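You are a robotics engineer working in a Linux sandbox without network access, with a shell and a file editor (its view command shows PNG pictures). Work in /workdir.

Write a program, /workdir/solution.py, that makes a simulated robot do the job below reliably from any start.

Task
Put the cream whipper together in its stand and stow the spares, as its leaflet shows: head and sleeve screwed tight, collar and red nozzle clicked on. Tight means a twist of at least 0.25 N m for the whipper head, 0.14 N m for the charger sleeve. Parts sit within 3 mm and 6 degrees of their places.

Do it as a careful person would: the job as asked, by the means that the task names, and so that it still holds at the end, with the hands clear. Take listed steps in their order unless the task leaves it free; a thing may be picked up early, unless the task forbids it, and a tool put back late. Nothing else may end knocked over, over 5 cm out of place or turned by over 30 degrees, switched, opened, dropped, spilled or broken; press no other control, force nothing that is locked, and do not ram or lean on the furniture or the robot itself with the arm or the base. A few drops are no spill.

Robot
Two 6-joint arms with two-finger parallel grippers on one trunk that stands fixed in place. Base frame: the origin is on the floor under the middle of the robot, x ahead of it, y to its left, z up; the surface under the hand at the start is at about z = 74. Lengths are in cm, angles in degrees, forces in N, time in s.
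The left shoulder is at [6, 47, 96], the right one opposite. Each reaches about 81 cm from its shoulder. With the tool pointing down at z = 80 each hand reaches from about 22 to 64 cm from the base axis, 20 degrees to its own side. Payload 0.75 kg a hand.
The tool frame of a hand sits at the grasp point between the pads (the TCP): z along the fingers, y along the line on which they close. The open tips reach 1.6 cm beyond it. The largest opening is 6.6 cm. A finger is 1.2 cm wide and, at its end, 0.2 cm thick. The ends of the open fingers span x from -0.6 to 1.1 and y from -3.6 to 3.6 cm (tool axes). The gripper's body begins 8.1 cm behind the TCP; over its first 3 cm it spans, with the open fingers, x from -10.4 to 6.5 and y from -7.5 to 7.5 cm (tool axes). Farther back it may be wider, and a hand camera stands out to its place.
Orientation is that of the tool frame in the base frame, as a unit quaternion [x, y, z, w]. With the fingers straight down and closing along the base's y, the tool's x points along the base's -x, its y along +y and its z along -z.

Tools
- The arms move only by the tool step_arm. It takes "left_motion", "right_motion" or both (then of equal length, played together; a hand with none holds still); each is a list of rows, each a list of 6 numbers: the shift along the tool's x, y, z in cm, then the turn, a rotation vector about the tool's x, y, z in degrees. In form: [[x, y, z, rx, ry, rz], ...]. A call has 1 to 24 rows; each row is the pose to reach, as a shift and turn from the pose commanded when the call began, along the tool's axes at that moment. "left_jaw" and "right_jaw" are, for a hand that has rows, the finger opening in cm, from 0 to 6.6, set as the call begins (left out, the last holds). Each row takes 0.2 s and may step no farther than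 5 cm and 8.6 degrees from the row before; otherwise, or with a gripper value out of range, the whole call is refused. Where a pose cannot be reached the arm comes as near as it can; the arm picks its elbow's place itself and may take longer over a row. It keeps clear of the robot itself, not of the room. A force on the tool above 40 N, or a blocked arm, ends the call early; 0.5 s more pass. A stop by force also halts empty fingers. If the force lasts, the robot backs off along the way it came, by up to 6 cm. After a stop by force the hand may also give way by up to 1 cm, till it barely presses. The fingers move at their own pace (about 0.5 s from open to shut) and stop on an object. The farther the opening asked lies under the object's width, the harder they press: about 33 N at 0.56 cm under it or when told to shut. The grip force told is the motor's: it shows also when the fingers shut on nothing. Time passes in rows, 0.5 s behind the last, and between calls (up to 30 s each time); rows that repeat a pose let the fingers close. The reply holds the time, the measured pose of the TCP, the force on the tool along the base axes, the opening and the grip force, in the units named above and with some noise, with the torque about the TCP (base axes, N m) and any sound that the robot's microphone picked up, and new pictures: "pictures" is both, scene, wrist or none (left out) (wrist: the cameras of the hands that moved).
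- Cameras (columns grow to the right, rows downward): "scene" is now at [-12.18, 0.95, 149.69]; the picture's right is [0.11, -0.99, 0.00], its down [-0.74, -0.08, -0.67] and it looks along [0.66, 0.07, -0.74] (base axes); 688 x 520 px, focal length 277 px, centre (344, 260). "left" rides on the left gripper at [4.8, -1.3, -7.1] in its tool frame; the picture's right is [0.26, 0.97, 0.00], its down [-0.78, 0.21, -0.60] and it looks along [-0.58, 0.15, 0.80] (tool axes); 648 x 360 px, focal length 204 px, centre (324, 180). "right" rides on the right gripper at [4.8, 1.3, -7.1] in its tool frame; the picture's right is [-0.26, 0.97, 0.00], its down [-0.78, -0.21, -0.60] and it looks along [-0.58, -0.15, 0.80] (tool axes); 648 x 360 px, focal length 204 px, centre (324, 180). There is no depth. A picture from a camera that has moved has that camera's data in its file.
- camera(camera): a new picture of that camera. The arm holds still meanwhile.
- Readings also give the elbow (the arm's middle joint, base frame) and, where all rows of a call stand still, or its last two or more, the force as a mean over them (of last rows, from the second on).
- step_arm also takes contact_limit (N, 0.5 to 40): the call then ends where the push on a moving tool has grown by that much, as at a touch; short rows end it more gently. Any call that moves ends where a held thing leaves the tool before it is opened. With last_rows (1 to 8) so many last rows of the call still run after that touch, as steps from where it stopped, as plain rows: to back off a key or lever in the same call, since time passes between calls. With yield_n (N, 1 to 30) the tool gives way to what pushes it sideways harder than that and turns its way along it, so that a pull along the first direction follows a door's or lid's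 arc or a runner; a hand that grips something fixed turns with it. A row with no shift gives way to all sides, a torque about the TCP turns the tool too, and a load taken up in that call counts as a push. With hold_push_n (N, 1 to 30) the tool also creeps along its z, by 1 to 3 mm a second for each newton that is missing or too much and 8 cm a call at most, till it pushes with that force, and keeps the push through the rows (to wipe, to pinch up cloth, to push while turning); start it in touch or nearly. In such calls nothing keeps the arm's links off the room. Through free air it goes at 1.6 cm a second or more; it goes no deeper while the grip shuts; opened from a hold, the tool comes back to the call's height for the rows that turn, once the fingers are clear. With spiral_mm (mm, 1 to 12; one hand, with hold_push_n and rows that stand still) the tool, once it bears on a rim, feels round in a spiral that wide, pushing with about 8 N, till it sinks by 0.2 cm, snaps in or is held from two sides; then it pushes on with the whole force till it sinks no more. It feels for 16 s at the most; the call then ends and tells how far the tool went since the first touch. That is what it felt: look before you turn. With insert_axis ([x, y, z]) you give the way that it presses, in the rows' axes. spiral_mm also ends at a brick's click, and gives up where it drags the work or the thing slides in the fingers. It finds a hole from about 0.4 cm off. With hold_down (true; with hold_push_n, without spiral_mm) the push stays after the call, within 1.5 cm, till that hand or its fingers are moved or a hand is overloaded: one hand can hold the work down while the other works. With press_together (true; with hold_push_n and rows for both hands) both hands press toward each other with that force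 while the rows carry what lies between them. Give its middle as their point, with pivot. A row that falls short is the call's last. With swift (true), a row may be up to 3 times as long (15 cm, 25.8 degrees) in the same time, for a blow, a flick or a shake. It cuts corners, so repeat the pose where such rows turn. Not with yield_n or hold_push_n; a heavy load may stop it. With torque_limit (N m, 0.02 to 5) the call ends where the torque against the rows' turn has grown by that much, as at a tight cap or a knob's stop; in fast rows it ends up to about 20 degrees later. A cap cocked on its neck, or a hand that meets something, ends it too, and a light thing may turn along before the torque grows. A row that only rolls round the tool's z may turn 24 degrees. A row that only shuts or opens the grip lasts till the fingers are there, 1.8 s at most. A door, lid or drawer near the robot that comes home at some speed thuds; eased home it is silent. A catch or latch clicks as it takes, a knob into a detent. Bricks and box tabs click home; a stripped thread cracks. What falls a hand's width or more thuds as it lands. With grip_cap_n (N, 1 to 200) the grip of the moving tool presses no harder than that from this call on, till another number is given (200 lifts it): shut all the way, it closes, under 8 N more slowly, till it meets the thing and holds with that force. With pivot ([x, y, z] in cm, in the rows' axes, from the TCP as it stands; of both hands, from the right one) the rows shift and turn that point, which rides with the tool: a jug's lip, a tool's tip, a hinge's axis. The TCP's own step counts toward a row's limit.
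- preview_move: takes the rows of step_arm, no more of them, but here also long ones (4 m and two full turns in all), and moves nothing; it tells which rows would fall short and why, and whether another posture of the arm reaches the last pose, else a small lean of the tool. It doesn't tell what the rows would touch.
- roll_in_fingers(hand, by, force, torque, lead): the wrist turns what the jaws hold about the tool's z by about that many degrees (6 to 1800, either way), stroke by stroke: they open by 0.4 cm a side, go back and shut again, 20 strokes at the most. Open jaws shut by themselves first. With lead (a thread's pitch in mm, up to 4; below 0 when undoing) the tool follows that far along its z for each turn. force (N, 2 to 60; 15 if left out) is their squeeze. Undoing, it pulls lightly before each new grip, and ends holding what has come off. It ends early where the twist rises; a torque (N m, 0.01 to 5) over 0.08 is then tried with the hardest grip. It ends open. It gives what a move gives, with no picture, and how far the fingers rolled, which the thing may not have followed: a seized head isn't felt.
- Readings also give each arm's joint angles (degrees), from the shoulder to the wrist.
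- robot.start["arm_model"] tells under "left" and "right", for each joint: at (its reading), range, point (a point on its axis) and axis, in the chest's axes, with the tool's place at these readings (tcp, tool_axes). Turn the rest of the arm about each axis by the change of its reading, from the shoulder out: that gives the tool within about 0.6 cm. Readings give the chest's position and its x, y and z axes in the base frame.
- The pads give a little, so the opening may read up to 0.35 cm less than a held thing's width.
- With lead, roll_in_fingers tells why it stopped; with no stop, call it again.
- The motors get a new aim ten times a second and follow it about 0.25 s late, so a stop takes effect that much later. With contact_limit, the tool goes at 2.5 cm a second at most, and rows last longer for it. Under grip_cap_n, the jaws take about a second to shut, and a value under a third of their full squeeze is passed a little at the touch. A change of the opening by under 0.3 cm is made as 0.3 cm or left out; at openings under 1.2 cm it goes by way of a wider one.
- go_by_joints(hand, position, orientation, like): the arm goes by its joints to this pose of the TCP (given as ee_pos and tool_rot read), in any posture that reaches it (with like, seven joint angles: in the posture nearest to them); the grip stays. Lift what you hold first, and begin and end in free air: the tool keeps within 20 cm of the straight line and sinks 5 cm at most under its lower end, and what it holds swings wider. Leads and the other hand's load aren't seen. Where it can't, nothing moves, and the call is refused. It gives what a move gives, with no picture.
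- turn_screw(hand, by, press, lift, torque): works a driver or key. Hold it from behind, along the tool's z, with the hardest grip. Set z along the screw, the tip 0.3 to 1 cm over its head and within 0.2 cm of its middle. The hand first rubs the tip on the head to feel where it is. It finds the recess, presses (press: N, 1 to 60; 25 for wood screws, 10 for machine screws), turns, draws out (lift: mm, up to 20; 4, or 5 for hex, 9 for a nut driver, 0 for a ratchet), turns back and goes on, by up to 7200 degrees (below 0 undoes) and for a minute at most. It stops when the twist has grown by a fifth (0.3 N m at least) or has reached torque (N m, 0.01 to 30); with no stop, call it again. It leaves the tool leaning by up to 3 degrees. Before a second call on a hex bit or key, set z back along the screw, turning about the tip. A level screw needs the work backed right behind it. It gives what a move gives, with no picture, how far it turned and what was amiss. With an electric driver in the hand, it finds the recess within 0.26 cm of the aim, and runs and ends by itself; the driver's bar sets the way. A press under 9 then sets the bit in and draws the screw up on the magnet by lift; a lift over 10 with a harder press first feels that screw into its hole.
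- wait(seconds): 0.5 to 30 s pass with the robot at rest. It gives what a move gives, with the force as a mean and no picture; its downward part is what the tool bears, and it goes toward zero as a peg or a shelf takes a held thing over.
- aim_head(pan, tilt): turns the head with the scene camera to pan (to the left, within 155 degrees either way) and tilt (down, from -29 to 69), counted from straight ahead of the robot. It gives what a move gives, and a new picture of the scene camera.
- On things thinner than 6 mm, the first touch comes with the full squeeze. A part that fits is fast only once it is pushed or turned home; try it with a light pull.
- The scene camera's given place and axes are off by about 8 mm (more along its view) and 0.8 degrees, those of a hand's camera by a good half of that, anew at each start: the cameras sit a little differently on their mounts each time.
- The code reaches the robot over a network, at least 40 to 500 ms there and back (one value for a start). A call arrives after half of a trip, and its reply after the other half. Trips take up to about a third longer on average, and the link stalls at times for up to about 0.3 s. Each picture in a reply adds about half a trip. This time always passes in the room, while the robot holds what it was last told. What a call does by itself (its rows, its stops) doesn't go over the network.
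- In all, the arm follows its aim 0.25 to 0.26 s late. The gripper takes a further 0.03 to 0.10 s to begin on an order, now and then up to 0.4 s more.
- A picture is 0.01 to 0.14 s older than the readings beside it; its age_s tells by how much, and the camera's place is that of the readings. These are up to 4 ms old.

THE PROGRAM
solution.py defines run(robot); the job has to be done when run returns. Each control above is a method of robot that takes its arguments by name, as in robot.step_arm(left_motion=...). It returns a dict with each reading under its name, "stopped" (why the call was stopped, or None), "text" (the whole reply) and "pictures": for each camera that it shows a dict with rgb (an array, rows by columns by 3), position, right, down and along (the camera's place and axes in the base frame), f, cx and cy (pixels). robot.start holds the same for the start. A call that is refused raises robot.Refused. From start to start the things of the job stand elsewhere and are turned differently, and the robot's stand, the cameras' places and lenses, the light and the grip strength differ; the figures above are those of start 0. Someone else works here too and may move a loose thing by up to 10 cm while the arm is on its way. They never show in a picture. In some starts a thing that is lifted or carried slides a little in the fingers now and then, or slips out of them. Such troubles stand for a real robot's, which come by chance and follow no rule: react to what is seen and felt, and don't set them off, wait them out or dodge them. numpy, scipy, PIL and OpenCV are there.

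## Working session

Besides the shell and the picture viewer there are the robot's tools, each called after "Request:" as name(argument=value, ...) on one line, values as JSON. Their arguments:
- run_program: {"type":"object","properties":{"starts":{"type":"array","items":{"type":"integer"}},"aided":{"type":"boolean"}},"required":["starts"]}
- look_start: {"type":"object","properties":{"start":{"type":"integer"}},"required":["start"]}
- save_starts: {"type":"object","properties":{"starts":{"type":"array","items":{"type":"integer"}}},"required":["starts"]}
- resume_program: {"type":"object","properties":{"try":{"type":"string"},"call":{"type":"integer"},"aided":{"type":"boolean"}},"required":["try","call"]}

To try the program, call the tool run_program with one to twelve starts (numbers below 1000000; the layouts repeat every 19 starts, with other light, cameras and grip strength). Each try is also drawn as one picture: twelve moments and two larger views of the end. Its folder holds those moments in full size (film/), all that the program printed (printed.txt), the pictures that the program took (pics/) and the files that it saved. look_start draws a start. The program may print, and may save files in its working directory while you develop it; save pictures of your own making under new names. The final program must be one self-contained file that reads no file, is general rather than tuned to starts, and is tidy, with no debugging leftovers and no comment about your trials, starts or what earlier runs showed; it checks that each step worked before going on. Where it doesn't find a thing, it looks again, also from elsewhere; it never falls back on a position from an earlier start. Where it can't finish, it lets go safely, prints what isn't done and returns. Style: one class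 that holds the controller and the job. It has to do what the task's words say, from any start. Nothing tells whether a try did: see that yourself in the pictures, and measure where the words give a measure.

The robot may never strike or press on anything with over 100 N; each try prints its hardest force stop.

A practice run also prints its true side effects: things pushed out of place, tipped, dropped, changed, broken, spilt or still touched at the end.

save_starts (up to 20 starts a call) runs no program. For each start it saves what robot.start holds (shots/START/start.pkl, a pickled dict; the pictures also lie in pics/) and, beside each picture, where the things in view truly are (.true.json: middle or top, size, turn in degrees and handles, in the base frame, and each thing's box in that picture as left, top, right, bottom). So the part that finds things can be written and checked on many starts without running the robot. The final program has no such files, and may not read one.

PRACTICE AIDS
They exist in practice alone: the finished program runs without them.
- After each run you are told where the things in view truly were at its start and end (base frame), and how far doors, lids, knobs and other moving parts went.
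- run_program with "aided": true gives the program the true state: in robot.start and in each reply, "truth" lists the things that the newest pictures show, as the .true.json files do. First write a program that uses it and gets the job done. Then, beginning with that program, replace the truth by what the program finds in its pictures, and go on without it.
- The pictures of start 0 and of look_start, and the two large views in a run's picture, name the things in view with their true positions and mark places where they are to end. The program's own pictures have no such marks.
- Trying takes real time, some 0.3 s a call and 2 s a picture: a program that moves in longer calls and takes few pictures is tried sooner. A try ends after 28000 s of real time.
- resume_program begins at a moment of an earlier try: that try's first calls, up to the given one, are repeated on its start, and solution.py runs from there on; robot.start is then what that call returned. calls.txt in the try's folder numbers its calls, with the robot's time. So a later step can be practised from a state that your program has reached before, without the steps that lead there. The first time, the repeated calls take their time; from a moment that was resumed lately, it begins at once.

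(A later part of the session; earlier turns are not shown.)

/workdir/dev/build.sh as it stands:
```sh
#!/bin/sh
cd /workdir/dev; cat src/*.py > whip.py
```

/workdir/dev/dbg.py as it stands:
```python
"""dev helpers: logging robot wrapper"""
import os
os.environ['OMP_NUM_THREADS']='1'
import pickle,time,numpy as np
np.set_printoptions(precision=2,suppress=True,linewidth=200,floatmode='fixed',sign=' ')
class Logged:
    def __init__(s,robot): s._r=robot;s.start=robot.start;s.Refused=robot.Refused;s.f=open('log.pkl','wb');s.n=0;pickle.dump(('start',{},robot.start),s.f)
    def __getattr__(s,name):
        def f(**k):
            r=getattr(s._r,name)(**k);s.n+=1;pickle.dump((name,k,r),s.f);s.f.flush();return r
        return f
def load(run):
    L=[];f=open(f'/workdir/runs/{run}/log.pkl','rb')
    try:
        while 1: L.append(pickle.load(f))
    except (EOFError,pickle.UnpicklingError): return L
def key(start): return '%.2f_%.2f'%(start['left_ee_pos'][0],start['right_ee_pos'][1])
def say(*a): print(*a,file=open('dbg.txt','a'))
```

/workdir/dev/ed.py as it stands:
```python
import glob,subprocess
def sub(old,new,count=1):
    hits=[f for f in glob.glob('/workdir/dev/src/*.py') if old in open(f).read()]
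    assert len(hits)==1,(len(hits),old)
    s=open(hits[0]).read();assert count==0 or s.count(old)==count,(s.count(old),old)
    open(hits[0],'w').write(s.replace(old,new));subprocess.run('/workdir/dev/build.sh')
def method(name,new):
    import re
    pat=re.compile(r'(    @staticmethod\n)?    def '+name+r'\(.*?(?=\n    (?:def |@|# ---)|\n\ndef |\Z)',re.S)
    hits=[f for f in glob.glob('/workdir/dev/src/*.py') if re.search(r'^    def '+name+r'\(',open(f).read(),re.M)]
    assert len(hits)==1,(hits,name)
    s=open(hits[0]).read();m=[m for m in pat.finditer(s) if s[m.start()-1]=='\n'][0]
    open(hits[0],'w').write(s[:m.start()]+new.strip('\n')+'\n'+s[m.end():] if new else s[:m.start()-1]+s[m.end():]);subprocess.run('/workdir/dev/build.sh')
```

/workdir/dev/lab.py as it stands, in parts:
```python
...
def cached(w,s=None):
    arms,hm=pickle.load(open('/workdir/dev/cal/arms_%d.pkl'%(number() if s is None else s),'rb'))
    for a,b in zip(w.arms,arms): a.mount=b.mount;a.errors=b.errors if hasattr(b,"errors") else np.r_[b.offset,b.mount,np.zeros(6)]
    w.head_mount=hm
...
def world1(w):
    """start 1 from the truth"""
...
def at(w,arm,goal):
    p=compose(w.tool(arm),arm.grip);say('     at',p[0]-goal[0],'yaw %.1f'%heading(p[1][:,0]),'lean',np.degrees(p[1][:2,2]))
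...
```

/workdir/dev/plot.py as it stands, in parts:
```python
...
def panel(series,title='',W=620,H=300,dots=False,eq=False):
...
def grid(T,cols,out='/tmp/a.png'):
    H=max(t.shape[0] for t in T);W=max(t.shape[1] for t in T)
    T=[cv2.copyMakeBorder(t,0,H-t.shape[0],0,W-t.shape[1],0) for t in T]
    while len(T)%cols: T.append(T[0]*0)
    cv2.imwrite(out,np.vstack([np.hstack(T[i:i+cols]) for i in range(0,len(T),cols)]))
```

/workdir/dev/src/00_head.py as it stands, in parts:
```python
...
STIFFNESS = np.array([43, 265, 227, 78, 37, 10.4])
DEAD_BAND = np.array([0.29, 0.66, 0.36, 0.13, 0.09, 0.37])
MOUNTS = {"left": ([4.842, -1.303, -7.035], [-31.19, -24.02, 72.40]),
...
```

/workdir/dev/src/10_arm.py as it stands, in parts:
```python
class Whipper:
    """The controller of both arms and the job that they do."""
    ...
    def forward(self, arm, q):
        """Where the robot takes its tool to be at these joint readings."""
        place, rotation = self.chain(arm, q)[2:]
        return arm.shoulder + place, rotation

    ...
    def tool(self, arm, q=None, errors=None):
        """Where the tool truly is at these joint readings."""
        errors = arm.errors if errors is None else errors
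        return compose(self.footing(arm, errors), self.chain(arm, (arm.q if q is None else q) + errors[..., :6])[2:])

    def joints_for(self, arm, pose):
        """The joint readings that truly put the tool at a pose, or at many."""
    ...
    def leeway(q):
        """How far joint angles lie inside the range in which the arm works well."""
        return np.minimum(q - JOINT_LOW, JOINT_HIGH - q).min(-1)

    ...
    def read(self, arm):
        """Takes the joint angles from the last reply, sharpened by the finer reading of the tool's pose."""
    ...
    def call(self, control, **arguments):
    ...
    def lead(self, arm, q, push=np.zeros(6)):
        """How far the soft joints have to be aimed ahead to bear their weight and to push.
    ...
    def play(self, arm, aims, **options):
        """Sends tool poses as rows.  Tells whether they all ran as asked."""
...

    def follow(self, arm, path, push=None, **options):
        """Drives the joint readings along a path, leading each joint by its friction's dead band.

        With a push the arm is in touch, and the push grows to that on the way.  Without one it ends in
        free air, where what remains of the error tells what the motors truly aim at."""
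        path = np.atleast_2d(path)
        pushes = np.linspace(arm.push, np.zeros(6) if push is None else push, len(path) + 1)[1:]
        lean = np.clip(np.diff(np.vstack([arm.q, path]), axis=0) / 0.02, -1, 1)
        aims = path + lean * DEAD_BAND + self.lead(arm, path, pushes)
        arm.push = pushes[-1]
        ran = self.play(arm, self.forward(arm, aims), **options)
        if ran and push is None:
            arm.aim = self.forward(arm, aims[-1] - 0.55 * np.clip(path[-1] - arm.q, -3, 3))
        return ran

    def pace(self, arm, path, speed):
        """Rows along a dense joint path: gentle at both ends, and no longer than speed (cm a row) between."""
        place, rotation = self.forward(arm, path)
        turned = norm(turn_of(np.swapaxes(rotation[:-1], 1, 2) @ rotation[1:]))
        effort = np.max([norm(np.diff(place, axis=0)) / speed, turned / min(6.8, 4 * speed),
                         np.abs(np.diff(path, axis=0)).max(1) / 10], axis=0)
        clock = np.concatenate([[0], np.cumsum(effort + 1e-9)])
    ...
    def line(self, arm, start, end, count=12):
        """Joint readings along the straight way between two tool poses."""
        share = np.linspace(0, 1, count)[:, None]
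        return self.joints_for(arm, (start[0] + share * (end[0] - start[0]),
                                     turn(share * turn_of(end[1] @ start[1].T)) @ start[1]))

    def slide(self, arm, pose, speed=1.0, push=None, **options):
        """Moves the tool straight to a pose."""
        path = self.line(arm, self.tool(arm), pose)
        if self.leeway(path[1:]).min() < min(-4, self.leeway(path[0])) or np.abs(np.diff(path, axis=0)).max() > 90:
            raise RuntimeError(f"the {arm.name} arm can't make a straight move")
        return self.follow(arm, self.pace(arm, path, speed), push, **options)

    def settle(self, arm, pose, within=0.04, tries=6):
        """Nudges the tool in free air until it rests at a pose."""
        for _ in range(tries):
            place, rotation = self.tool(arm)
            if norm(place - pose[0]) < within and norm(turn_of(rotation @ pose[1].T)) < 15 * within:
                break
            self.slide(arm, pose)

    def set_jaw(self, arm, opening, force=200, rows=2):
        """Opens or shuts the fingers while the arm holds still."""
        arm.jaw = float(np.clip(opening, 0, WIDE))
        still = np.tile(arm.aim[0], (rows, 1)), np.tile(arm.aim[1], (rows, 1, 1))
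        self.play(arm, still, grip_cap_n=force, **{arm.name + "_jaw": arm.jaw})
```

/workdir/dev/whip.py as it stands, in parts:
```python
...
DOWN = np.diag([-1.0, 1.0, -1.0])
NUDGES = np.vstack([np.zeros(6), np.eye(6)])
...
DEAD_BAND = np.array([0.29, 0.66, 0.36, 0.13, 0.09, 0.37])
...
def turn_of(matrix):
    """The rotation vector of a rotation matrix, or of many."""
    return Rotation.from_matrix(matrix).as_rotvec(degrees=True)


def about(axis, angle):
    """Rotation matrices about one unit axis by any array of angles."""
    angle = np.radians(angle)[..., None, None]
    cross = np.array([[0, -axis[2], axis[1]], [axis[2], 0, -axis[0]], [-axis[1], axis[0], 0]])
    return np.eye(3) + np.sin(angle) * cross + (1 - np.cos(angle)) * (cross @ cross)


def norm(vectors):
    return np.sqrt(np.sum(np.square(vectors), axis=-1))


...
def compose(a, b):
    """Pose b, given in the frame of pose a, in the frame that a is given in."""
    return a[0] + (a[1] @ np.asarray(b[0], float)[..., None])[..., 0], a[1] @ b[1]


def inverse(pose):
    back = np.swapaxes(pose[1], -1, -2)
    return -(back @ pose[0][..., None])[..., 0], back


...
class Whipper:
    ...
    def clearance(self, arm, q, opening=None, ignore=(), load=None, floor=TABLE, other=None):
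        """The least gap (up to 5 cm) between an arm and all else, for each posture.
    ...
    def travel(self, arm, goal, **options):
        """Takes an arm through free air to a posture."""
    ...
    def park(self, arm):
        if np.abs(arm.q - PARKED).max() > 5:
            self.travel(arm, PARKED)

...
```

View /tmp/a.png

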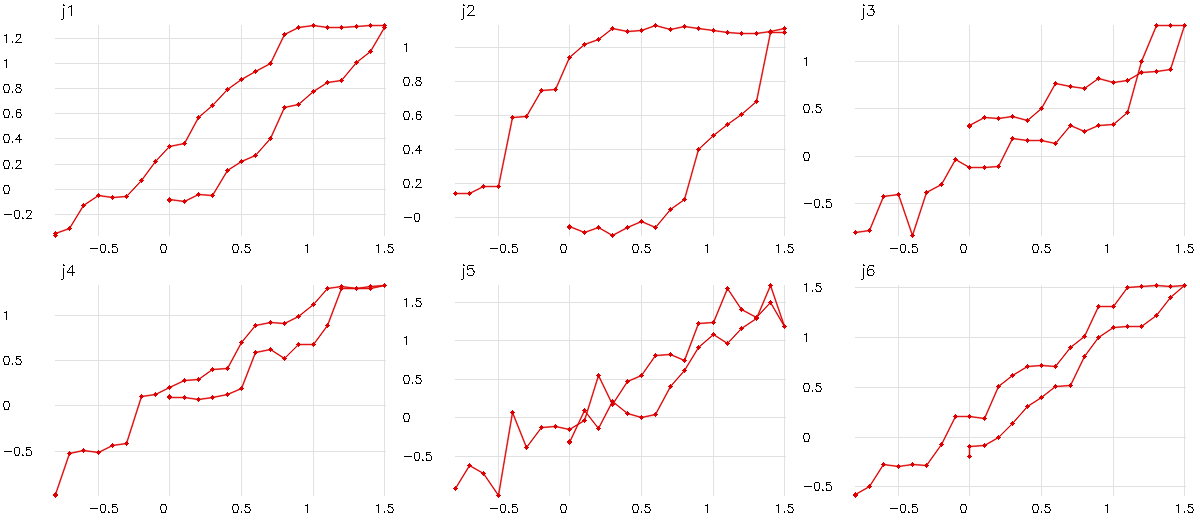

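```bash
cd /workdir && cat > solution.py <<'E'
import sys;sys.path.insert(0,'/workdir/dev')
from lab import *
def run(robot):
    w=Whipper(Logged(robot));cached(w,1);L,R=w.arms
    w.travel(R,[10,5,90,10,80,20.]);w.travel(L,[40,35,50,10,80,20.]);D=[]
    def go(tag,rows,**k):
        r=w.call('step_arm',left_motion=rows,right_motion=rows,**k);D.append((tag,L.q,R.q,w.tool(L),w.tool(R),r['t'],r['stopped']))
    for s in (.0001,.004,.02,.1,.5):
        for i in range(14): go('z%g'%s,[[0,0,s*(-1)**i,0,0,0]])
    for s in (.004,.1):
        for i in range(14): go('r%g'%s,[[0,0,0,0,0,s*(-1)**i]])
    for i in range(14): go('rep4',[[0,0,.02*(-1)**i,0,0,0]]*4)
    for i in range(14): go('ramp',[[0,0,.005*k*(-1)**i,0,0,0] for k in range(1,9)])
    for i in range(14): go('back',[[0,0,.02,0,0,0],[0,0,0,0,0,0]])
    for i in range(14): go('climit',[[0,0,.02*(-1)**i,0,0,0]],contact_limit=30)
    pickle.dump(D,open('d.pkl','wb'))
E
cat > /tmp/n.py <<'E'
from prof import *
import sys
D=pickle.load(open('runs/%s/d.pkl'%sys.argv[1],'rb'))
for tag in dict.fromkeys(d[0] for d in D):
    S=[d for d in D if d[0]==tag];sd=lambda a:np.sqrt((np.var(a[::2],0)+np.var(a[1::2],0))/2*7/6)
    print('%-8s'%tag,*[x for k in (0,1) for x in (sd(np.array([d[1+k] for d in S])),sd(np.array([d[3+k][0] for d in S])))])
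grid([panel([np.array([d[1+k][j] for d in D])-D[0][1+k][j]+j for j in range(6)],'',1200,300) for k in (0,1)],1)
E
```

```text
(no output)
```

Request:
run_program(starts=[1], aided=true)

```text
start 1: the program ran to its end; ended at 200 s after 156 calls; force stops 0; side effects: none; picture: runs/016_start1/film.png
truly, at the start (base frame, cm): whipper stand middle [50.0, 1.5, 76.3], turned -88.0 degrees; whipper flask middle [36.7, 13.1, 79.7], turned -156.0 degrees; neck seal middle [57.1, 32.2, 74.5], turned 169.0 degrees; valve pin middle [37.5, -7.9, 74.8], turned -145.0 degrees; white nozzle middle [42.1, 23.7, 75.1], turned -76.0 degrees; blue nozzle middle [35.0, 3.9, 75.1], turned 137.0 degrees; cream charger middle [36.3, -12.8, 77.2], turned -53.0 degrees; cream charger middle [52.0, -15.6, 77.2], turned 58.0 degrees; cream charger middle [41.7, -29.3, 77.2], turned 159.0 degrees; cream charger middle [30.3, -9.4, 77.2], turned 18.0 degrees; whipper head middle [32.9, 23.5, 76.6], turned 10.0 degrees; valve collar middle [41.1, 28.4, 75.0], turned 26.0 degrees; red nozzle middle [51.3, 19.8, 74.8], turned 93.0 degrees; charger sleeve middle [37.9, -2.3, 75.5], turned 39.0 degrees; charger block middle [44.0, -22.0, 76.0], turned -90.0 degrees; cacao liqueur bottle middle [44.0, -36.0, 82.0], turned -90.0 degrees
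truly, at the end (base frame, cm): whipper stand middle [50.0, 1.5, 76.3], turned -88.0 degrees; whipper flask middle [36.7, 13.1, 79.7], turned -156.0 degrees; neck seal middle [57.1, 32.2, 74.5], turned 169.0 degrees; valve pin middle [37.5, -7.9, 74.8], turned -145.0 degrees; white nozzle middle [42.1, 23.7, 75.1], turned -76.0 degrees; blue nozzle middle [35.0, 3.9, 75.1], turned 137.0 degrees; cream charger middle [36.3, -12.8, 77.2], turned -53.0 degrees; cream charger middle [52.0, -15.6, 77.2], turned 58.0 degrees; cream charger middle [41.7, -29.3, 77.2], turned 159.0 degrees; cream charger middle [30.3, -9.4, 77.2], turned 18.0 degrees; whipper head middle [32.9, 23.5, 76.6], turned 10.0 degrees; valve collar middle [41.1, 28.4, 75.0], turned 26.0 degrees; red nozzle middle [51.3, 19.8, 74.8], turned 93.0 degrees; charger sleeve middle [37.9, -2.3, 75.5], turned 39.0 degrees; cacao liqueur bottle middle [44.0, -36.0, 82.0], turned -90.0 degrees; blue curacao bottle middle [44.0, -44.5, 82.0], turned -90.0 degrees
```

```bash
cd /workdir && ./py /tmp/n.py 016_start1
```

```text
z0.0001  [ 0.00  0.00  0.00  0.00  0.00  0.00] [ 0.00  0.00  0.00] [ 0.00  0.00  0.00  0.00  0.00  0.00] [ 0.00  0.00  0.00]
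z0.004   [ 0.00  0.00  0.00  0.00  0.00  0.00] [ 0.00  0.00  0.00] [ 0.00  0.00  0.00  0.00  0.00  0.00] [ 0.00  0.00  0.00]
z0.02    [ 0.00  0.08  0.15  0.00  0.05  0.00] [ 0.03  0.02  0.01] [ 0.11  0.01  0.01  0.02  0.09  0.10] [ 0.02  0.08  0.00]
z0.1     [ 0.01  0.05  0.12  0.01  0.05  0.01] [ 0.02  0.01  0.03] [ 0.01  0.01  0.04  0.00  0.07  0.01] [ 0.01  0.00  0.03]
z0.5     [ 0.01  0.10  0.12  0.01  0.11  0.01] [ 0.03  0.02  0.15] [ 0.02  0.06  0.17  0.01  0.07  0.01] [ 0.06  0.02  0.06]
r0.004   [ 0.00  0.00  0.00  0.00  0.00  0.00] [ 0.00  0.00  0.00] [ 0.00  0.01  0.00  0.00  0.01  0.00] [ 0.00  0.00  0.00]
r0.1     [ 0.00  0.02  0.06  0.01  0.09  0.01] [ 0.02  0.01  0.04] [ 0.01  0.01  0.07  0.00  0.08  0.01] [ 0.01  0.01  0.04]
rep4     [ 0.00  0.00  0.00  0.00  0.03  0.01] [ 0.01  0.00  0.00] [ 0.00  0.01  0.05  0.00  0.05  0.00] [ 0.00  0.00  0.02]
ramp     [ 0.00  0.01  0.11  0.01  0.06  0.01] [ 0.02  0.01  0.06] [ 0.01  0.01  0.01  0.01  0.00  0.00] [ 0.01  0.01  0.01]
back     [ 0.00  0.00  0.01  0.01  0.08  0.01] [ 0.02  0.02  0.01] [ 0.00  0.00  0.01  0.00  0.02  0.00] [ 0.00  0.00  0.00]
climit   [ 0.00  0.00  0.00  0.01  0.04  0.01] [ 0.01  0.01  0.00] [ 0.00  0.00  0.00  0.00  0.00  0.00] [ 0.00  0.00  0.00]
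```

View /tmp/a.png

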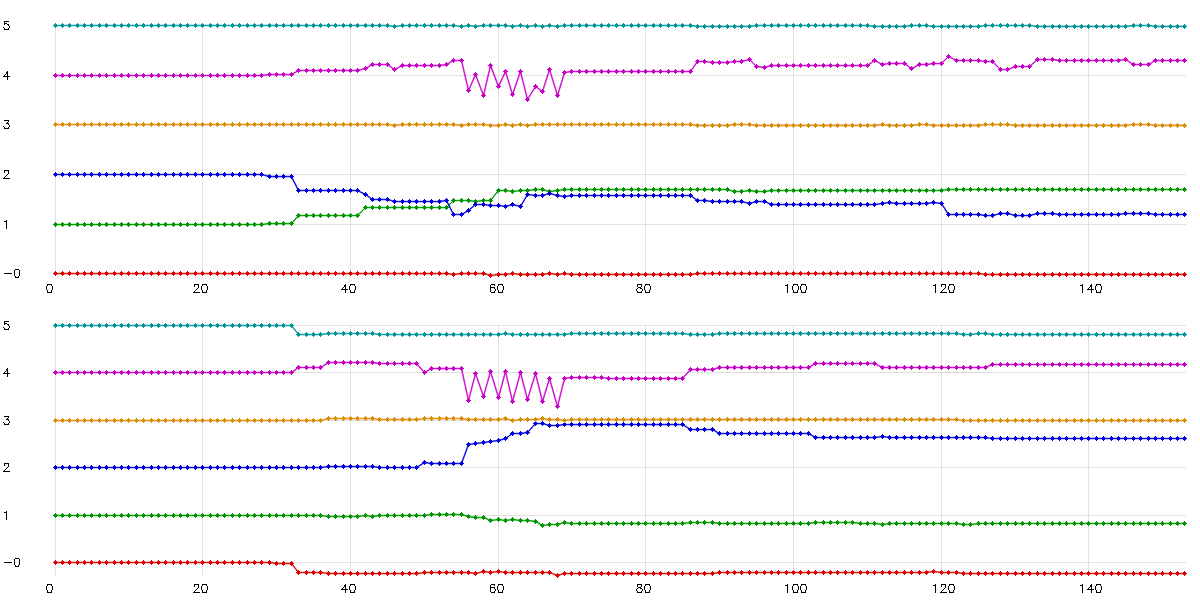

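```bash
cd /workdir && cat > solution.py <<'E'
import sys;sys.path.insert(0,'/workdir/dev')
from lab import *
def run(robot):
    w=Whipper(Logged(robot));cached(w,1);L,R=w.arms;Q=[np.array([40,35,50,10,80,20.]),np.array([10,5,90,10,80,20.])]
    w.travel(R,Q[1]);w.travel(L,Q[0]);D=[]
    def go(tag,offs,**k):
        for a,q in zip(w.arms,Q):
            A=w.forward(a,q+w.lead(a,q)+np.array(offs));s,r=compose(inverse(a.aim),A);k[a.name+'_motion']=np.hstack([s,turn_of(r)]).tolist();a.aim=A[0][-1],A[1][-1]
        r=w.call('step_arm',**k);D.append((tag,L.q,R.q,w.tool(L),w.tool(R),r['t'],r['stopped']))
    o=np.ones(6)
    for i in range(14): go('2,0',[2*o,2*o,0*o])
    for i in range(14): go('2,0,0,0',[2*o,2*o,0*o,0*o,0*o])
    for i in range(14): go('2,1,.3,0',[2*o,2*o,o,.3*o,0*o])
    for i in range(14): go('2,.1,0',[2*o,2*o,.5*o,.2*o,.1*o,0*o])
    for i in range(14): go('2,.02,0',[2*o,2*o,.06*o,.04*o,.02*o,0*o])
    for i in range(14): go('2,..,0',[2*o,2*o]+[k*o for k in np.linspace(.4,0,21)])
    for i in range(14): go('-2,0',[-2*o,-2*o,0*o])
    pickle.dump(D,open('d.pkl','wb'))
E
```

```text
(no output)
```

Request:
run_program(starts=[1], aided=true)

```text
start 1: the program ran to its end; ended at 234 s after 100 calls; force stops 0; side effects: none; picture: runs/017_start1/film.png
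truly, at the start (base frame, cm): whipper stand middle [50.0, 1.5, 76.3], turned -88.0 degrees; whipper flask middle [36.7, 13.1, 79.7], turned -156.0 degrees; neck seal middle [57.1, 32.2, 74.5], turned 169.0 degrees; valve pin middle [37.5, -7.9, 74.8], turned -145.0 degrees; white nozzle middle [42.1, 23.7, 75.1], turned -76.0 degrees; blue nozzle middle [35.0, 3.9, 75.1], turned 137.0 degrees; cream charger middle [36.3, -12.8, 77.2], turned -53.0 degrees; cream charger middle [52.0, -15.6, 77.2], turned 58.0 degrees; cream charger middle [41.7, -29.3, 77.2], turned 159.0 degrees; cream charger middle [30.3, -9.4, 77.2], turned 18.0 degrees; whipper head middle [32.9, 23.5, 76.6], turned 10.0 degrees; valve collar middle [41.1, 28.4, 75.0], turned 26.0 degrees; red nozzle middle [51.3, 19.8, 74.8], turned 93.0 degrees; charger sleeve middle [37.9, -2.3, 75.5], turned 39.0 degrees; charger block middle [44.0, -22.0, 76.0], turned -90.0 degrees; cacao liqueur bottle middle [44.0, -36.0, 82.0], turned -90.0 degrees
truly, at the end (base frame, cm): whipper stand middle [50.0, 1.5, 76.3], turned -88.0 degrees; whipper flask middle [36.7, 13.1, 79.7], turned -156.0 degrees; neck seal middle [57.1, 32.2, 74.5], turned 169.0 degrees; valve pin middle [37.5, -7.9, 74.8], turned -145.0 degrees; white nozzle middle [42.1, 23.7, 75.1], turned -76.0 degrees; blue nozzle middle [35.0, 3.9, 75.1], turned 137.0 degrees; cream charger middle [36.3, -12.8, 77.2], turned -53.0 degrees; cream charger middle [52.0, -15.6, 77.2], turned 58.0 degrees; cream charger middle [41.7, -29.3, 77.2], turned 159.0 degrees; cream charger middle [30.3, -9.4, 77.2], turned 18.0 degrees; whipper head middle [32.9, 23.5, 76.6], turned 10.0 degrees; valve collar middle [41.1, 28.4, 75.0], turned 26.0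 degrees; red nozzle middle [51.3, 19.8, 74.8], turned 93.0 degrees; charger sleeve middle [37.9, -2.3, 75.5], turned 39.0 degrees; cacao liqueur bottle middle [44.0, -36.0, 82.0], turned -90.0 degrees; blue curacao bottle middle [44.0, -44.5, 82.0], turned -90.0 degrees
```

```bash
cd /workdir && ./py /tmp/n.py 017_start1
```

```text
2,0      [ 0.12  0.23  0.51  0.14  0.32  0.18] [ 0.10  0.07  0.23] [ 0.16  0.18  0.31  0.15  0.20  0.25] [ 0.10  0.10  0.09]
2,0,0,0  [ 0.14  0.38  0.76  0.12  0.50  0.16] [ 0.14  0.10  0.24] [ 0.18  0.19  0.31  0.10  0.24  0.24] [ 0.11  0.13  0.10]
2,1,.3,0 [ 0.08  0.31  0.40  0.10  0.29  0.15] [ 0.08  0.06  0.17] [ 0.10  0.09  0.15  0.08  0.10  0.15] [ 0.07  0.06  0.05]
2,.1,0   [ 0.07  0.20  0.41  0.11  0.26  0.14] [ 0.06  0.07  0.10] [ 0.13  0.10  0.15  0.12  0.16  0.15] [ 0.07  0.07  0.06]
2,.02,0  [ 0.11  0.20  0.35  0.13  0.23  0.12] [ 0.06  0.09  0.16] [ 0.12  0.15  0.18  0.11  0.19  0.13] [ 0.06  0.10  0.07]
2,..,0   [ 0.06  0.17  0.24  0.12  0.19  0.07] [ 0.04  0.05  0.15] [ 0.08  0.12  0.13  0.13  0.18  0.12] [ 0.06  0.04  0.11]
-2,0     [ 0.08  0.26  0.49  0.14  0.26  0.16] [ 0.10  0.06  0.11] [ 0.13  0.31  0.54  0.09  0.31  0.14] [ 0.14  0.10  0.12]
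```

View /tmp/a.png

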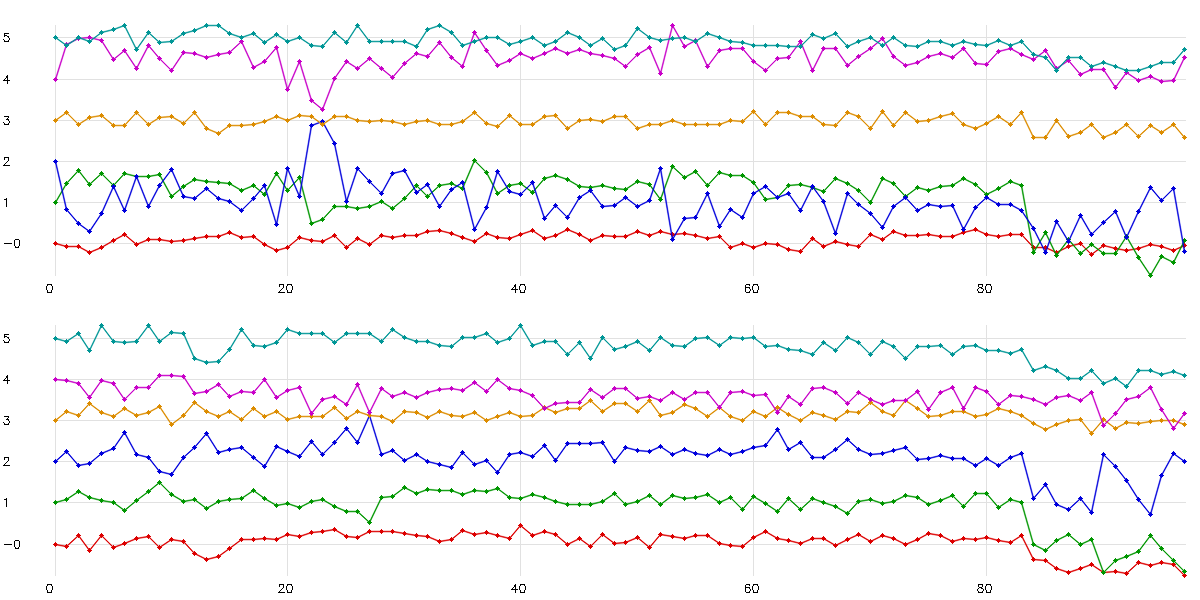

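```bash
cd /workdir && ./py - <<'E'
s=open('solution.py').read()
s=s[:s.index("    o=np.ones(6)")]+'''    o=np.eye(6)[3];x=0
    for tot,n in ((.1,1),(.3,1),(.8,1),(.8,4),(.8,12),(.8,24),(.1,24)):
        for i in range(14):
            go('%g/%d'%(tot,n),[(x+tot*(k+1)/n)*o for k in range(n)]);x+=tot;d=D[-1];D[-1]=(d[0],d[1]-x*o,d[2]-x*o)+d[3:]
    pickle.dump(D,open('d.pkl','wb'))
'''
open('solution.py','w').write(s.replace('10,80,20.','-25,80,20.'))
E
```

```text
(no output)
```

Request:
run_program(starts=[1], aided=true)

```text
start 1: the program ran to its end; ended at 279 s after 100 calls; force stops 0; side effects: none; picture: runs/018_start1/film.png
truly, at the start (base frame, cm): whipper stand middle [50.0, 1.5, 76.3], turned -88.0 degrees; whipper flask middle [36.7, 13.1, 79.7], turned -156.0 degrees; neck seal middle [57.1, 32.2, 74.5], turned 169.0 degrees; valve pin middle [37.5, -7.9, 74.8], turned -145.0 degrees; white nozzle middle [42.1, 23.7, 75.1], turned -76.0 degrees; blue nozzle middle [35.0, 3.9, 75.1], turned 137.0 degrees; cream charger middle [36.3, -12.8, 77.2], turned -53.0 degrees; cream charger middle [52.0, -15.6, 77.2], turned 58.0 degrees; cream charger middle [41.7, -29.3, 77.2], turned 159.0 degrees; cream charger middle [30.3, -9.4, 77.2], turned 18.0 degrees; whipper head middle [32.9, 23.5, 76.6], turned 10.0 degrees; valve collar middle [41.1, 28.4, 75.0], turned 26.0 degrees; red nozzle middle [51.3, 19.8, 74.8], turned 93.0 degrees; charger sleeve middle [37.9, -2.3, 75.5], turned 39.0 degrees; charger block middle [44.0, -22.0, 76.0], turned -90.0 degrees; cacao liqueur bottle middle [44.0, -36.0, 82.0], turned -90.0 degrees
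truly, at the end (base frame, cm): whipper stand middle [50.0, 1.5, 76.3], turned -88.0 degrees; whipper flask middle [36.7, 13.1, 79.7], turned -156.0 degrees; neck seal middle [57.1, 32.2, 74.5], turned 169.0 degrees; valve pin middle [37.5, -7.9, 74.8], turned -145.0 degrees; white nozzle middle [42.1, 23.7, 75.1], turned -76.0 degrees; blue nozzle middle [35.0, 3.9, 75.1], turned 137.0 degrees; cream charger middle [36.3, -12.8, 77.2], turned -53.0 degrees; cream charger middle [52.0, -15.6, 77.2], turned 58.0 degrees; cream charger middle [41.7, -29.3, 77.2], turned 159.0 degrees; cream charger middle [30.3, -9.4, 77.2], turned 18.0 degrees; whipper head middle [32.9, 23.5, 76.6], turned 10.0 degrees; valve collar middle [41.1, 28.4, 75.0], turned 26.0 degrees; red nozzle middle [51.3, 19.8, 74.8], turned 93.0 degrees; charger sleeve middle [37.9, -2.3, 75.5], turned 39.0 degrees; cacao liqueur bottle middle [44.0, -36.0, 82.0], turned -90.0 degrees; white rum bottle middle [53.0, -36.0, 82.0], turned -90.0 degrees
```

```bash
cd /workdir && ./py /tmp/n.py 018_start1
```

```text
0.1/1    [ 0.01  0.01  0.23  0.17  0.09  0.01] [ 0.04  0.10  0.10] [ 0.01  0.01  0.12  0.15  0.04  0.10] [ 0.05  0.11  0.10]
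0.3/1    [ 0.01  0.03  0.11  0.14  0.23  0.15] [ 0.24  0.35  0.20] [ 0.01  0.01  0.06  0.09  0.04  0.03] [ 0.09  0.40  0.15]
0.8/1    [ 0.01  0.02  0.12  0.20  0.16  0.06] [ 0.72  0.94  0.17] [ 0.02  0.01  0.04  0.14  0.11  0.04] [ 0.20  1.16  0.17]
0.8/4    [ 0.01  0.11  0.18  0.12  0.18  0.05] [ 0.71  0.94  0.04] [ 0.01  0.01  0.01  0.15  0.11  0.04] [ 0.13  1.17  0.07]
0.8/12   [ 0.02  0.03  0.08  0.18  0.14  0.05] [ 0.73  0.89  0.27] [ 0.01  0.02  0.02  0.14  0.14  0.05] [ 0.16  1.13  0.28]
0.8/24   [ 0.01  0.07  0.23  0.16  0.19  0.07] [ 0.68  0.85  0.51] [ 0.02  0.02  0.02  0.11  0.10  0.01] [ 0.10  1.06  0.51]
0.1/24   [ 0.01  0.01  0.11  0.12  0.10  0.06] [ 0.09  0.08  0.05] [ 0.03  0.01  0.02  0.12  0.12  0.01] [ 0.04  0.14  0.08]
```

View /tmp/a.png

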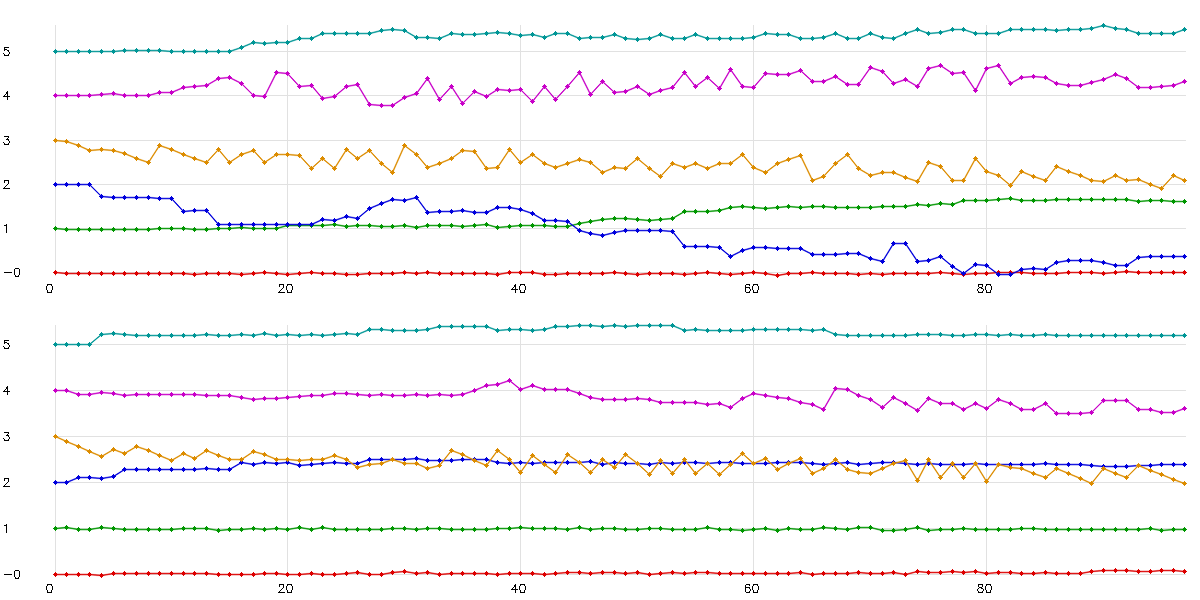

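```bash
cd /workdir && ./py - <<'E'
from ed import *
method('follow','''
    def follow(self, arm, path, push=None, **options):
        """Drives the joint readings along a path, leading each joint by its friction's dead band.

        With a push the arm is in touch, and the push grows to that on the way.  Without one it ends in
        free air, where what remains of the error tells what the motors truly aim at.  They take up a new
        aim only after a clear step, so the last rows step within the shoulder's dead band."""
        path = np.atleast_2d(path)
        pushes = np.linspace(arm.push, np.zeros(6) if push is None else push, len(path) + 1)[1:]
        lean = np.clip(np.diff(np.vstack([arm.q, path]), axis=0) / 0.01, -1, 1)
        aims = path + lean * DEAD_BAND + self.lead(arm, path, pushes)
        if push is None:
            rest = aims[-1] - lean[-1] * DEAD_BAND * [1, 1, 1, 0, 0, 1]
            aims = np.vstack([aims, aims[-1], rest + np.outer([0.35, -0.1], NUDGES[2]) * np.copysign(1, lean[-1, 1])])
        arm.push = pushes[-1]
        ran = self.play(arm, self.forward(arm, aims), **options)
        if ran and push is None:
            miss = np.clip(path[-1] - arm.q, -3, 3)
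            arm.aim = self.forward(arm, aims[-1] - miss * np.clip(np.abs(miss), 0.35, 0.6))
        return ran
''')
method('slide','''
    def slide(self, arm, pose, speed=1.0, push=None, **options):
        """Moves the tool straight to a pose."""
        path = self.line(arm, self.tool(arm), pose)
        if self.leeway(path[1:]).min() < min(-4, self.leeway(path[0])) or np.abs(np.diff(path, axis=0)).max() > 90:
            raise RuntimeError(f"the {arm.name} arm can't make a straight move")
        goal = self.sparing(arm, path[-1])
        path = np.where(goal == arm.q, goal, path + np.linspace(0, goal - path[-1], len(path)))
        return self.follow(arm, self.pace(arm, path, speed), push, **options)

    def sparing(self, arm, goal):
        """A posture that brings the point of work to the same place, but spares sticky joints small moves."""
        place, rotation = self.tool(arm, goal + 0.01 * NUDGES)
        place = place + rotation @ arm.point
        slope = np.hstack([(place[1:] - place[0]) * [1, 1, 0.5], 0.07 * turn_of(rotation[1:] @ rotation[0].T)]) / 0.01
        choices = []
        for still in product((False, True), (False, True), (False, True), [False], [False], (False, True)):
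            still = np.array(still)
            q = np.where(still, arm.q, goal)
            q[~still] -= np.linalg.lstsq(slope[~still].T, (q - goal) @ slope, rcond=0.01)[0]
            choices.append((np.sum(((q - goal) @ slope) ** 2) + np.sum(JOINT_SCATTER[~still] ** 2), q))
        return min(choices, key=lambda choice: choice[0])[1]
''')
method('settle','''
    def settle(self, arm, pose, within=0.04, tries=6):
        """Nudges the tool in free air until it rests at a pose; its height counts less."""
        for _ in range(tries):
            place, rotation = self.tool(arm)
            miss = place - pose[0] + (rotation - pose[1]) @ arm.point
            if norm(miss * [1, 1, 0.4]) < within and norm(turn_of(rotation @ pose[1].T)) < 1.5:
                break
            self.slide(arm, pose)
''')
sub('DEAD_BAND = np','JOINT_SCATTER = np.array([0.06, 0.03, 0.07, 0, 0, 0.03])\nDEAD_BAND = np')
E
cat > solution.py <<'E'
import sys;sys.path.insert(0,'/workdir/dev')
from lab import *
def run(robot):
    w=Whipper(Logged(robot));cached(w,1);T=world1(w);L,R=w.arms;w.park(R);rng=np.random.default_rng(1);D=[]
    while len(D)<20:
        P=np.array([45,15,93])+rng.uniform(-1,1,3)*[6,12,3],about(Z,rng.uniform(0,360))@about(Y,rng.uniform(-50,50))@DOWN
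        q=w.joints_for(L,(P[0]+np.outer([2,-1],Z),np.array([P[1]]*2)))
        if w.leeway(q).min()<3 or w.clearance(L,q).min()<1: continue
        w.travel(L,q[0]);e=[w.tool(L)[0]-P[0]-2*Z]
        for dz in (0,0,0,-.7):
            w.slide(L,(P[0]+dz*Z,P[1]),.3 if dz else 1);e.append(w.tool(L)[0]-P[0]-dz*Z)
        D.append(np.array(e)@about(Z,-q[0,0]));say(q[0],norm(D[-1][:,:2]),norm(turn_of(w.tool(L)[1]@P[1].T)).round(1))
    say(np.sqrt(np.mean(np.square(D),0)))
E
```

```text
(no output)
```

Request:
run_program(starts=[1], aided=true)

```text
start 1: the program ran to its end; ended at 285 s after 112 calls; force stops 0; side effects: none; picture: runs/019_start1/film.png
truly, at the start (base frame, cm): whipper stand middle [50.0, 1.5, 76.3], turned -88.0 degrees; whipper flask middle [36.7, 13.1, 79.7], turned -156.0 degrees; neck seal middle [57.1, 32.2, 74.5], turned 169.0 degrees; valve pin middle [37.5, -7.9, 74.8], turned -145.0 degrees; white nozzle middle [42.1, 23.7, 75.1], turned -76.0 degrees; blue nozzle middle [35.0, 3.9, 75.1], turned 137.0 degrees; cream charger middle [36.3, -12.8, 77.2], turned -53.0 degrees; cream charger middle [52.0, -15.6, 77.2], turned 58.0 degrees; cream charger middle [41.7, -29.3, 77.2], turned 159.0 degrees; cream charger middle [30.3, -9.4, 77.2], turned 18.0 degrees; whipper head middle [32.9, 23.5, 76.6], turned 10.0 degrees; valve collar middle [41.1, 28.4, 75.0], turned 26.0 degrees; red nozzle middle [51.3, 19.8, 74.8], turned 93.0 degrees; charger sleeve middle [37.9, -2.3, 75.5], turned 39.0 degrees; charger block middle [44.0, -22.0, 76.0], turned -90.0 degrees; cacao liqueur bottle middle [44.0, -36.0, 82.0], turned -90.0 degrees
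truly, at the end (base frame, cm): whipper stand middle [50.0, 1.5, 76.3], turned -88.0 degrees; whipper flask middle [36.7, 13.1, 79.7], turned -156.0 degrees; neck seal middle [57.1, 32.2, 74.5], turned 169.0 degrees; valve pin middle [37.5, -7.9, 74.8], turned -145.0 degrees; white nozzle middle [42.1, 23.7, 75.1], turned -76.0 degrees; blue nozzle middle [35.0, 3.9, 75.1], turned 137.0 degrees; cream charger middle [36.3, -12.8, 77.2], turned -53.0 degrees; cream charger middle [52.0, -15.6, 77.2], turned 58.0 degrees; cream charger middle [41.7, -29.3, 77.2], turned 159.0 degrees; cream charger middle [30.3, -9.4, 77.2], turned 18.0 degrees; whipper head middle [32.9, 23.5, 76.6], turned 10.0 degrees; valve collar middle [41.1, 28.4, 75.0], turned 26.0 degrees; red nozzle middle [51.3, 19.8, 74.8], turned 93.0 degrees; charger sleeve middle [37.9, -2.3, 75.5], turned 39.0 degrees; whipper leaflet middle [68.1, 3.5, 87.3], turned -92.0 degrees; brass jigger middle [34.0, -44.5, 77.7], turned -90.0 degrees
```

```bash
cd /workdir && cat runs/019_start1/dbg.txt
```

```text
[ 32.03   9.93 105.44  -9.69  45.80  14.73] [ 0.06  0.08  0.13  0.00  0.01] 0.9
[  22.39   46.50   51.93   27.22  117.13 -136.00] [ 0.14  0.11  0.01  0.03  0.06] 0.8
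[ 33.08  25.58  79.51  11.29  60.92 -50.86] [ 0.14  0.15  0.05  0.04  0.07] 0.7
[ 22.39  40.01  65.35  41.67  86.77  70.70] [ 0.08  0.08  0.05  0.04  0.07] 0.5
[ 19.10  15.82  96.10  32.60  59.42  94.20] [ 0.16  0.07  0.11  0.04  0.07] 1.0
[ 28.89  33.06  65.63  27.31  86.84  77.03] [ 0.03  0.14  0.05  0.02  0.11] 0.8
[ 24.02  15.62 100.23  27.25  46.48 -67.33] [ 0.14  0.06  0.02  0.10  0.03] 0.6
[ 36.31  10.42  93.92  -3.74  72.37 -10.23] [ 0.04  0.14  0.09  0.07  0.13] 0.1
[  45.84   18.55   82.17   -6.90   70.21 -163.27] [ 0.18  0.13  0.12  0.02  0.01] 0.6
[  34.06   34.21   63.91   28.49   72.32  100.98] [ 0.25  0.17  0.07  0.05  0.12] 1.3
[ 51.98  36.02  62.13 -24.34  67.73  57.33] [ 0.15  0.16  0.09  0.09  0.07] 0.7
[ 52.30  39.16  53.39 -34.83  91.70 -82.13] [ 0.12  0.26  0.08  0.07  0.25] 0.8
[ 49.05  16.96  96.44 -28.02  50.28  58.28] [ 0.05  0.06  0.06  0.11  0.10] 0.5
[ 45.38  28.03  72.29   0.19  78.17 -78.02] [ 0.15  0.08  0.07  0.19  0.13] 1.1
[ 33.24  26.22  71.71  -5.70  86.47 162.79] [ 0.16  0.08  0.13  0.12  0.08] 0.5
[ 47.82  44.79  41.31 -22.31 116.81 -40.39] [ 0.10  0.08  0.05  0.05  0.12] 1.4
[ 36.96  33.57  57.09  -4.24  88.82 -76.78] [ 0.12  0.05  0.19  0.12  0.13] 0.8
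[45.11 24.59 80.25 -3.56 74.63 90.74] [ 0.20  0.11  0.17  0.04  0.10] 0.3
[ 34.78  23.04  90.09  19.52  33.07 -38.19] [ 0.11  0.12  0.12  0.07  0.02] 0.9
[  35.12   35.40   66.60   29.13   64.36  105.74] [ 0.07  0.15  0.16  0.11  0.01] 0.6
[[ 0.10  0.09  0.11]
 [ 0.11  0.06  0.10]
 [ 0.09  0.06  0.09]
 [ 0.07  0.04  0.07]
 [ 0.10  0.04  0.12]]
```

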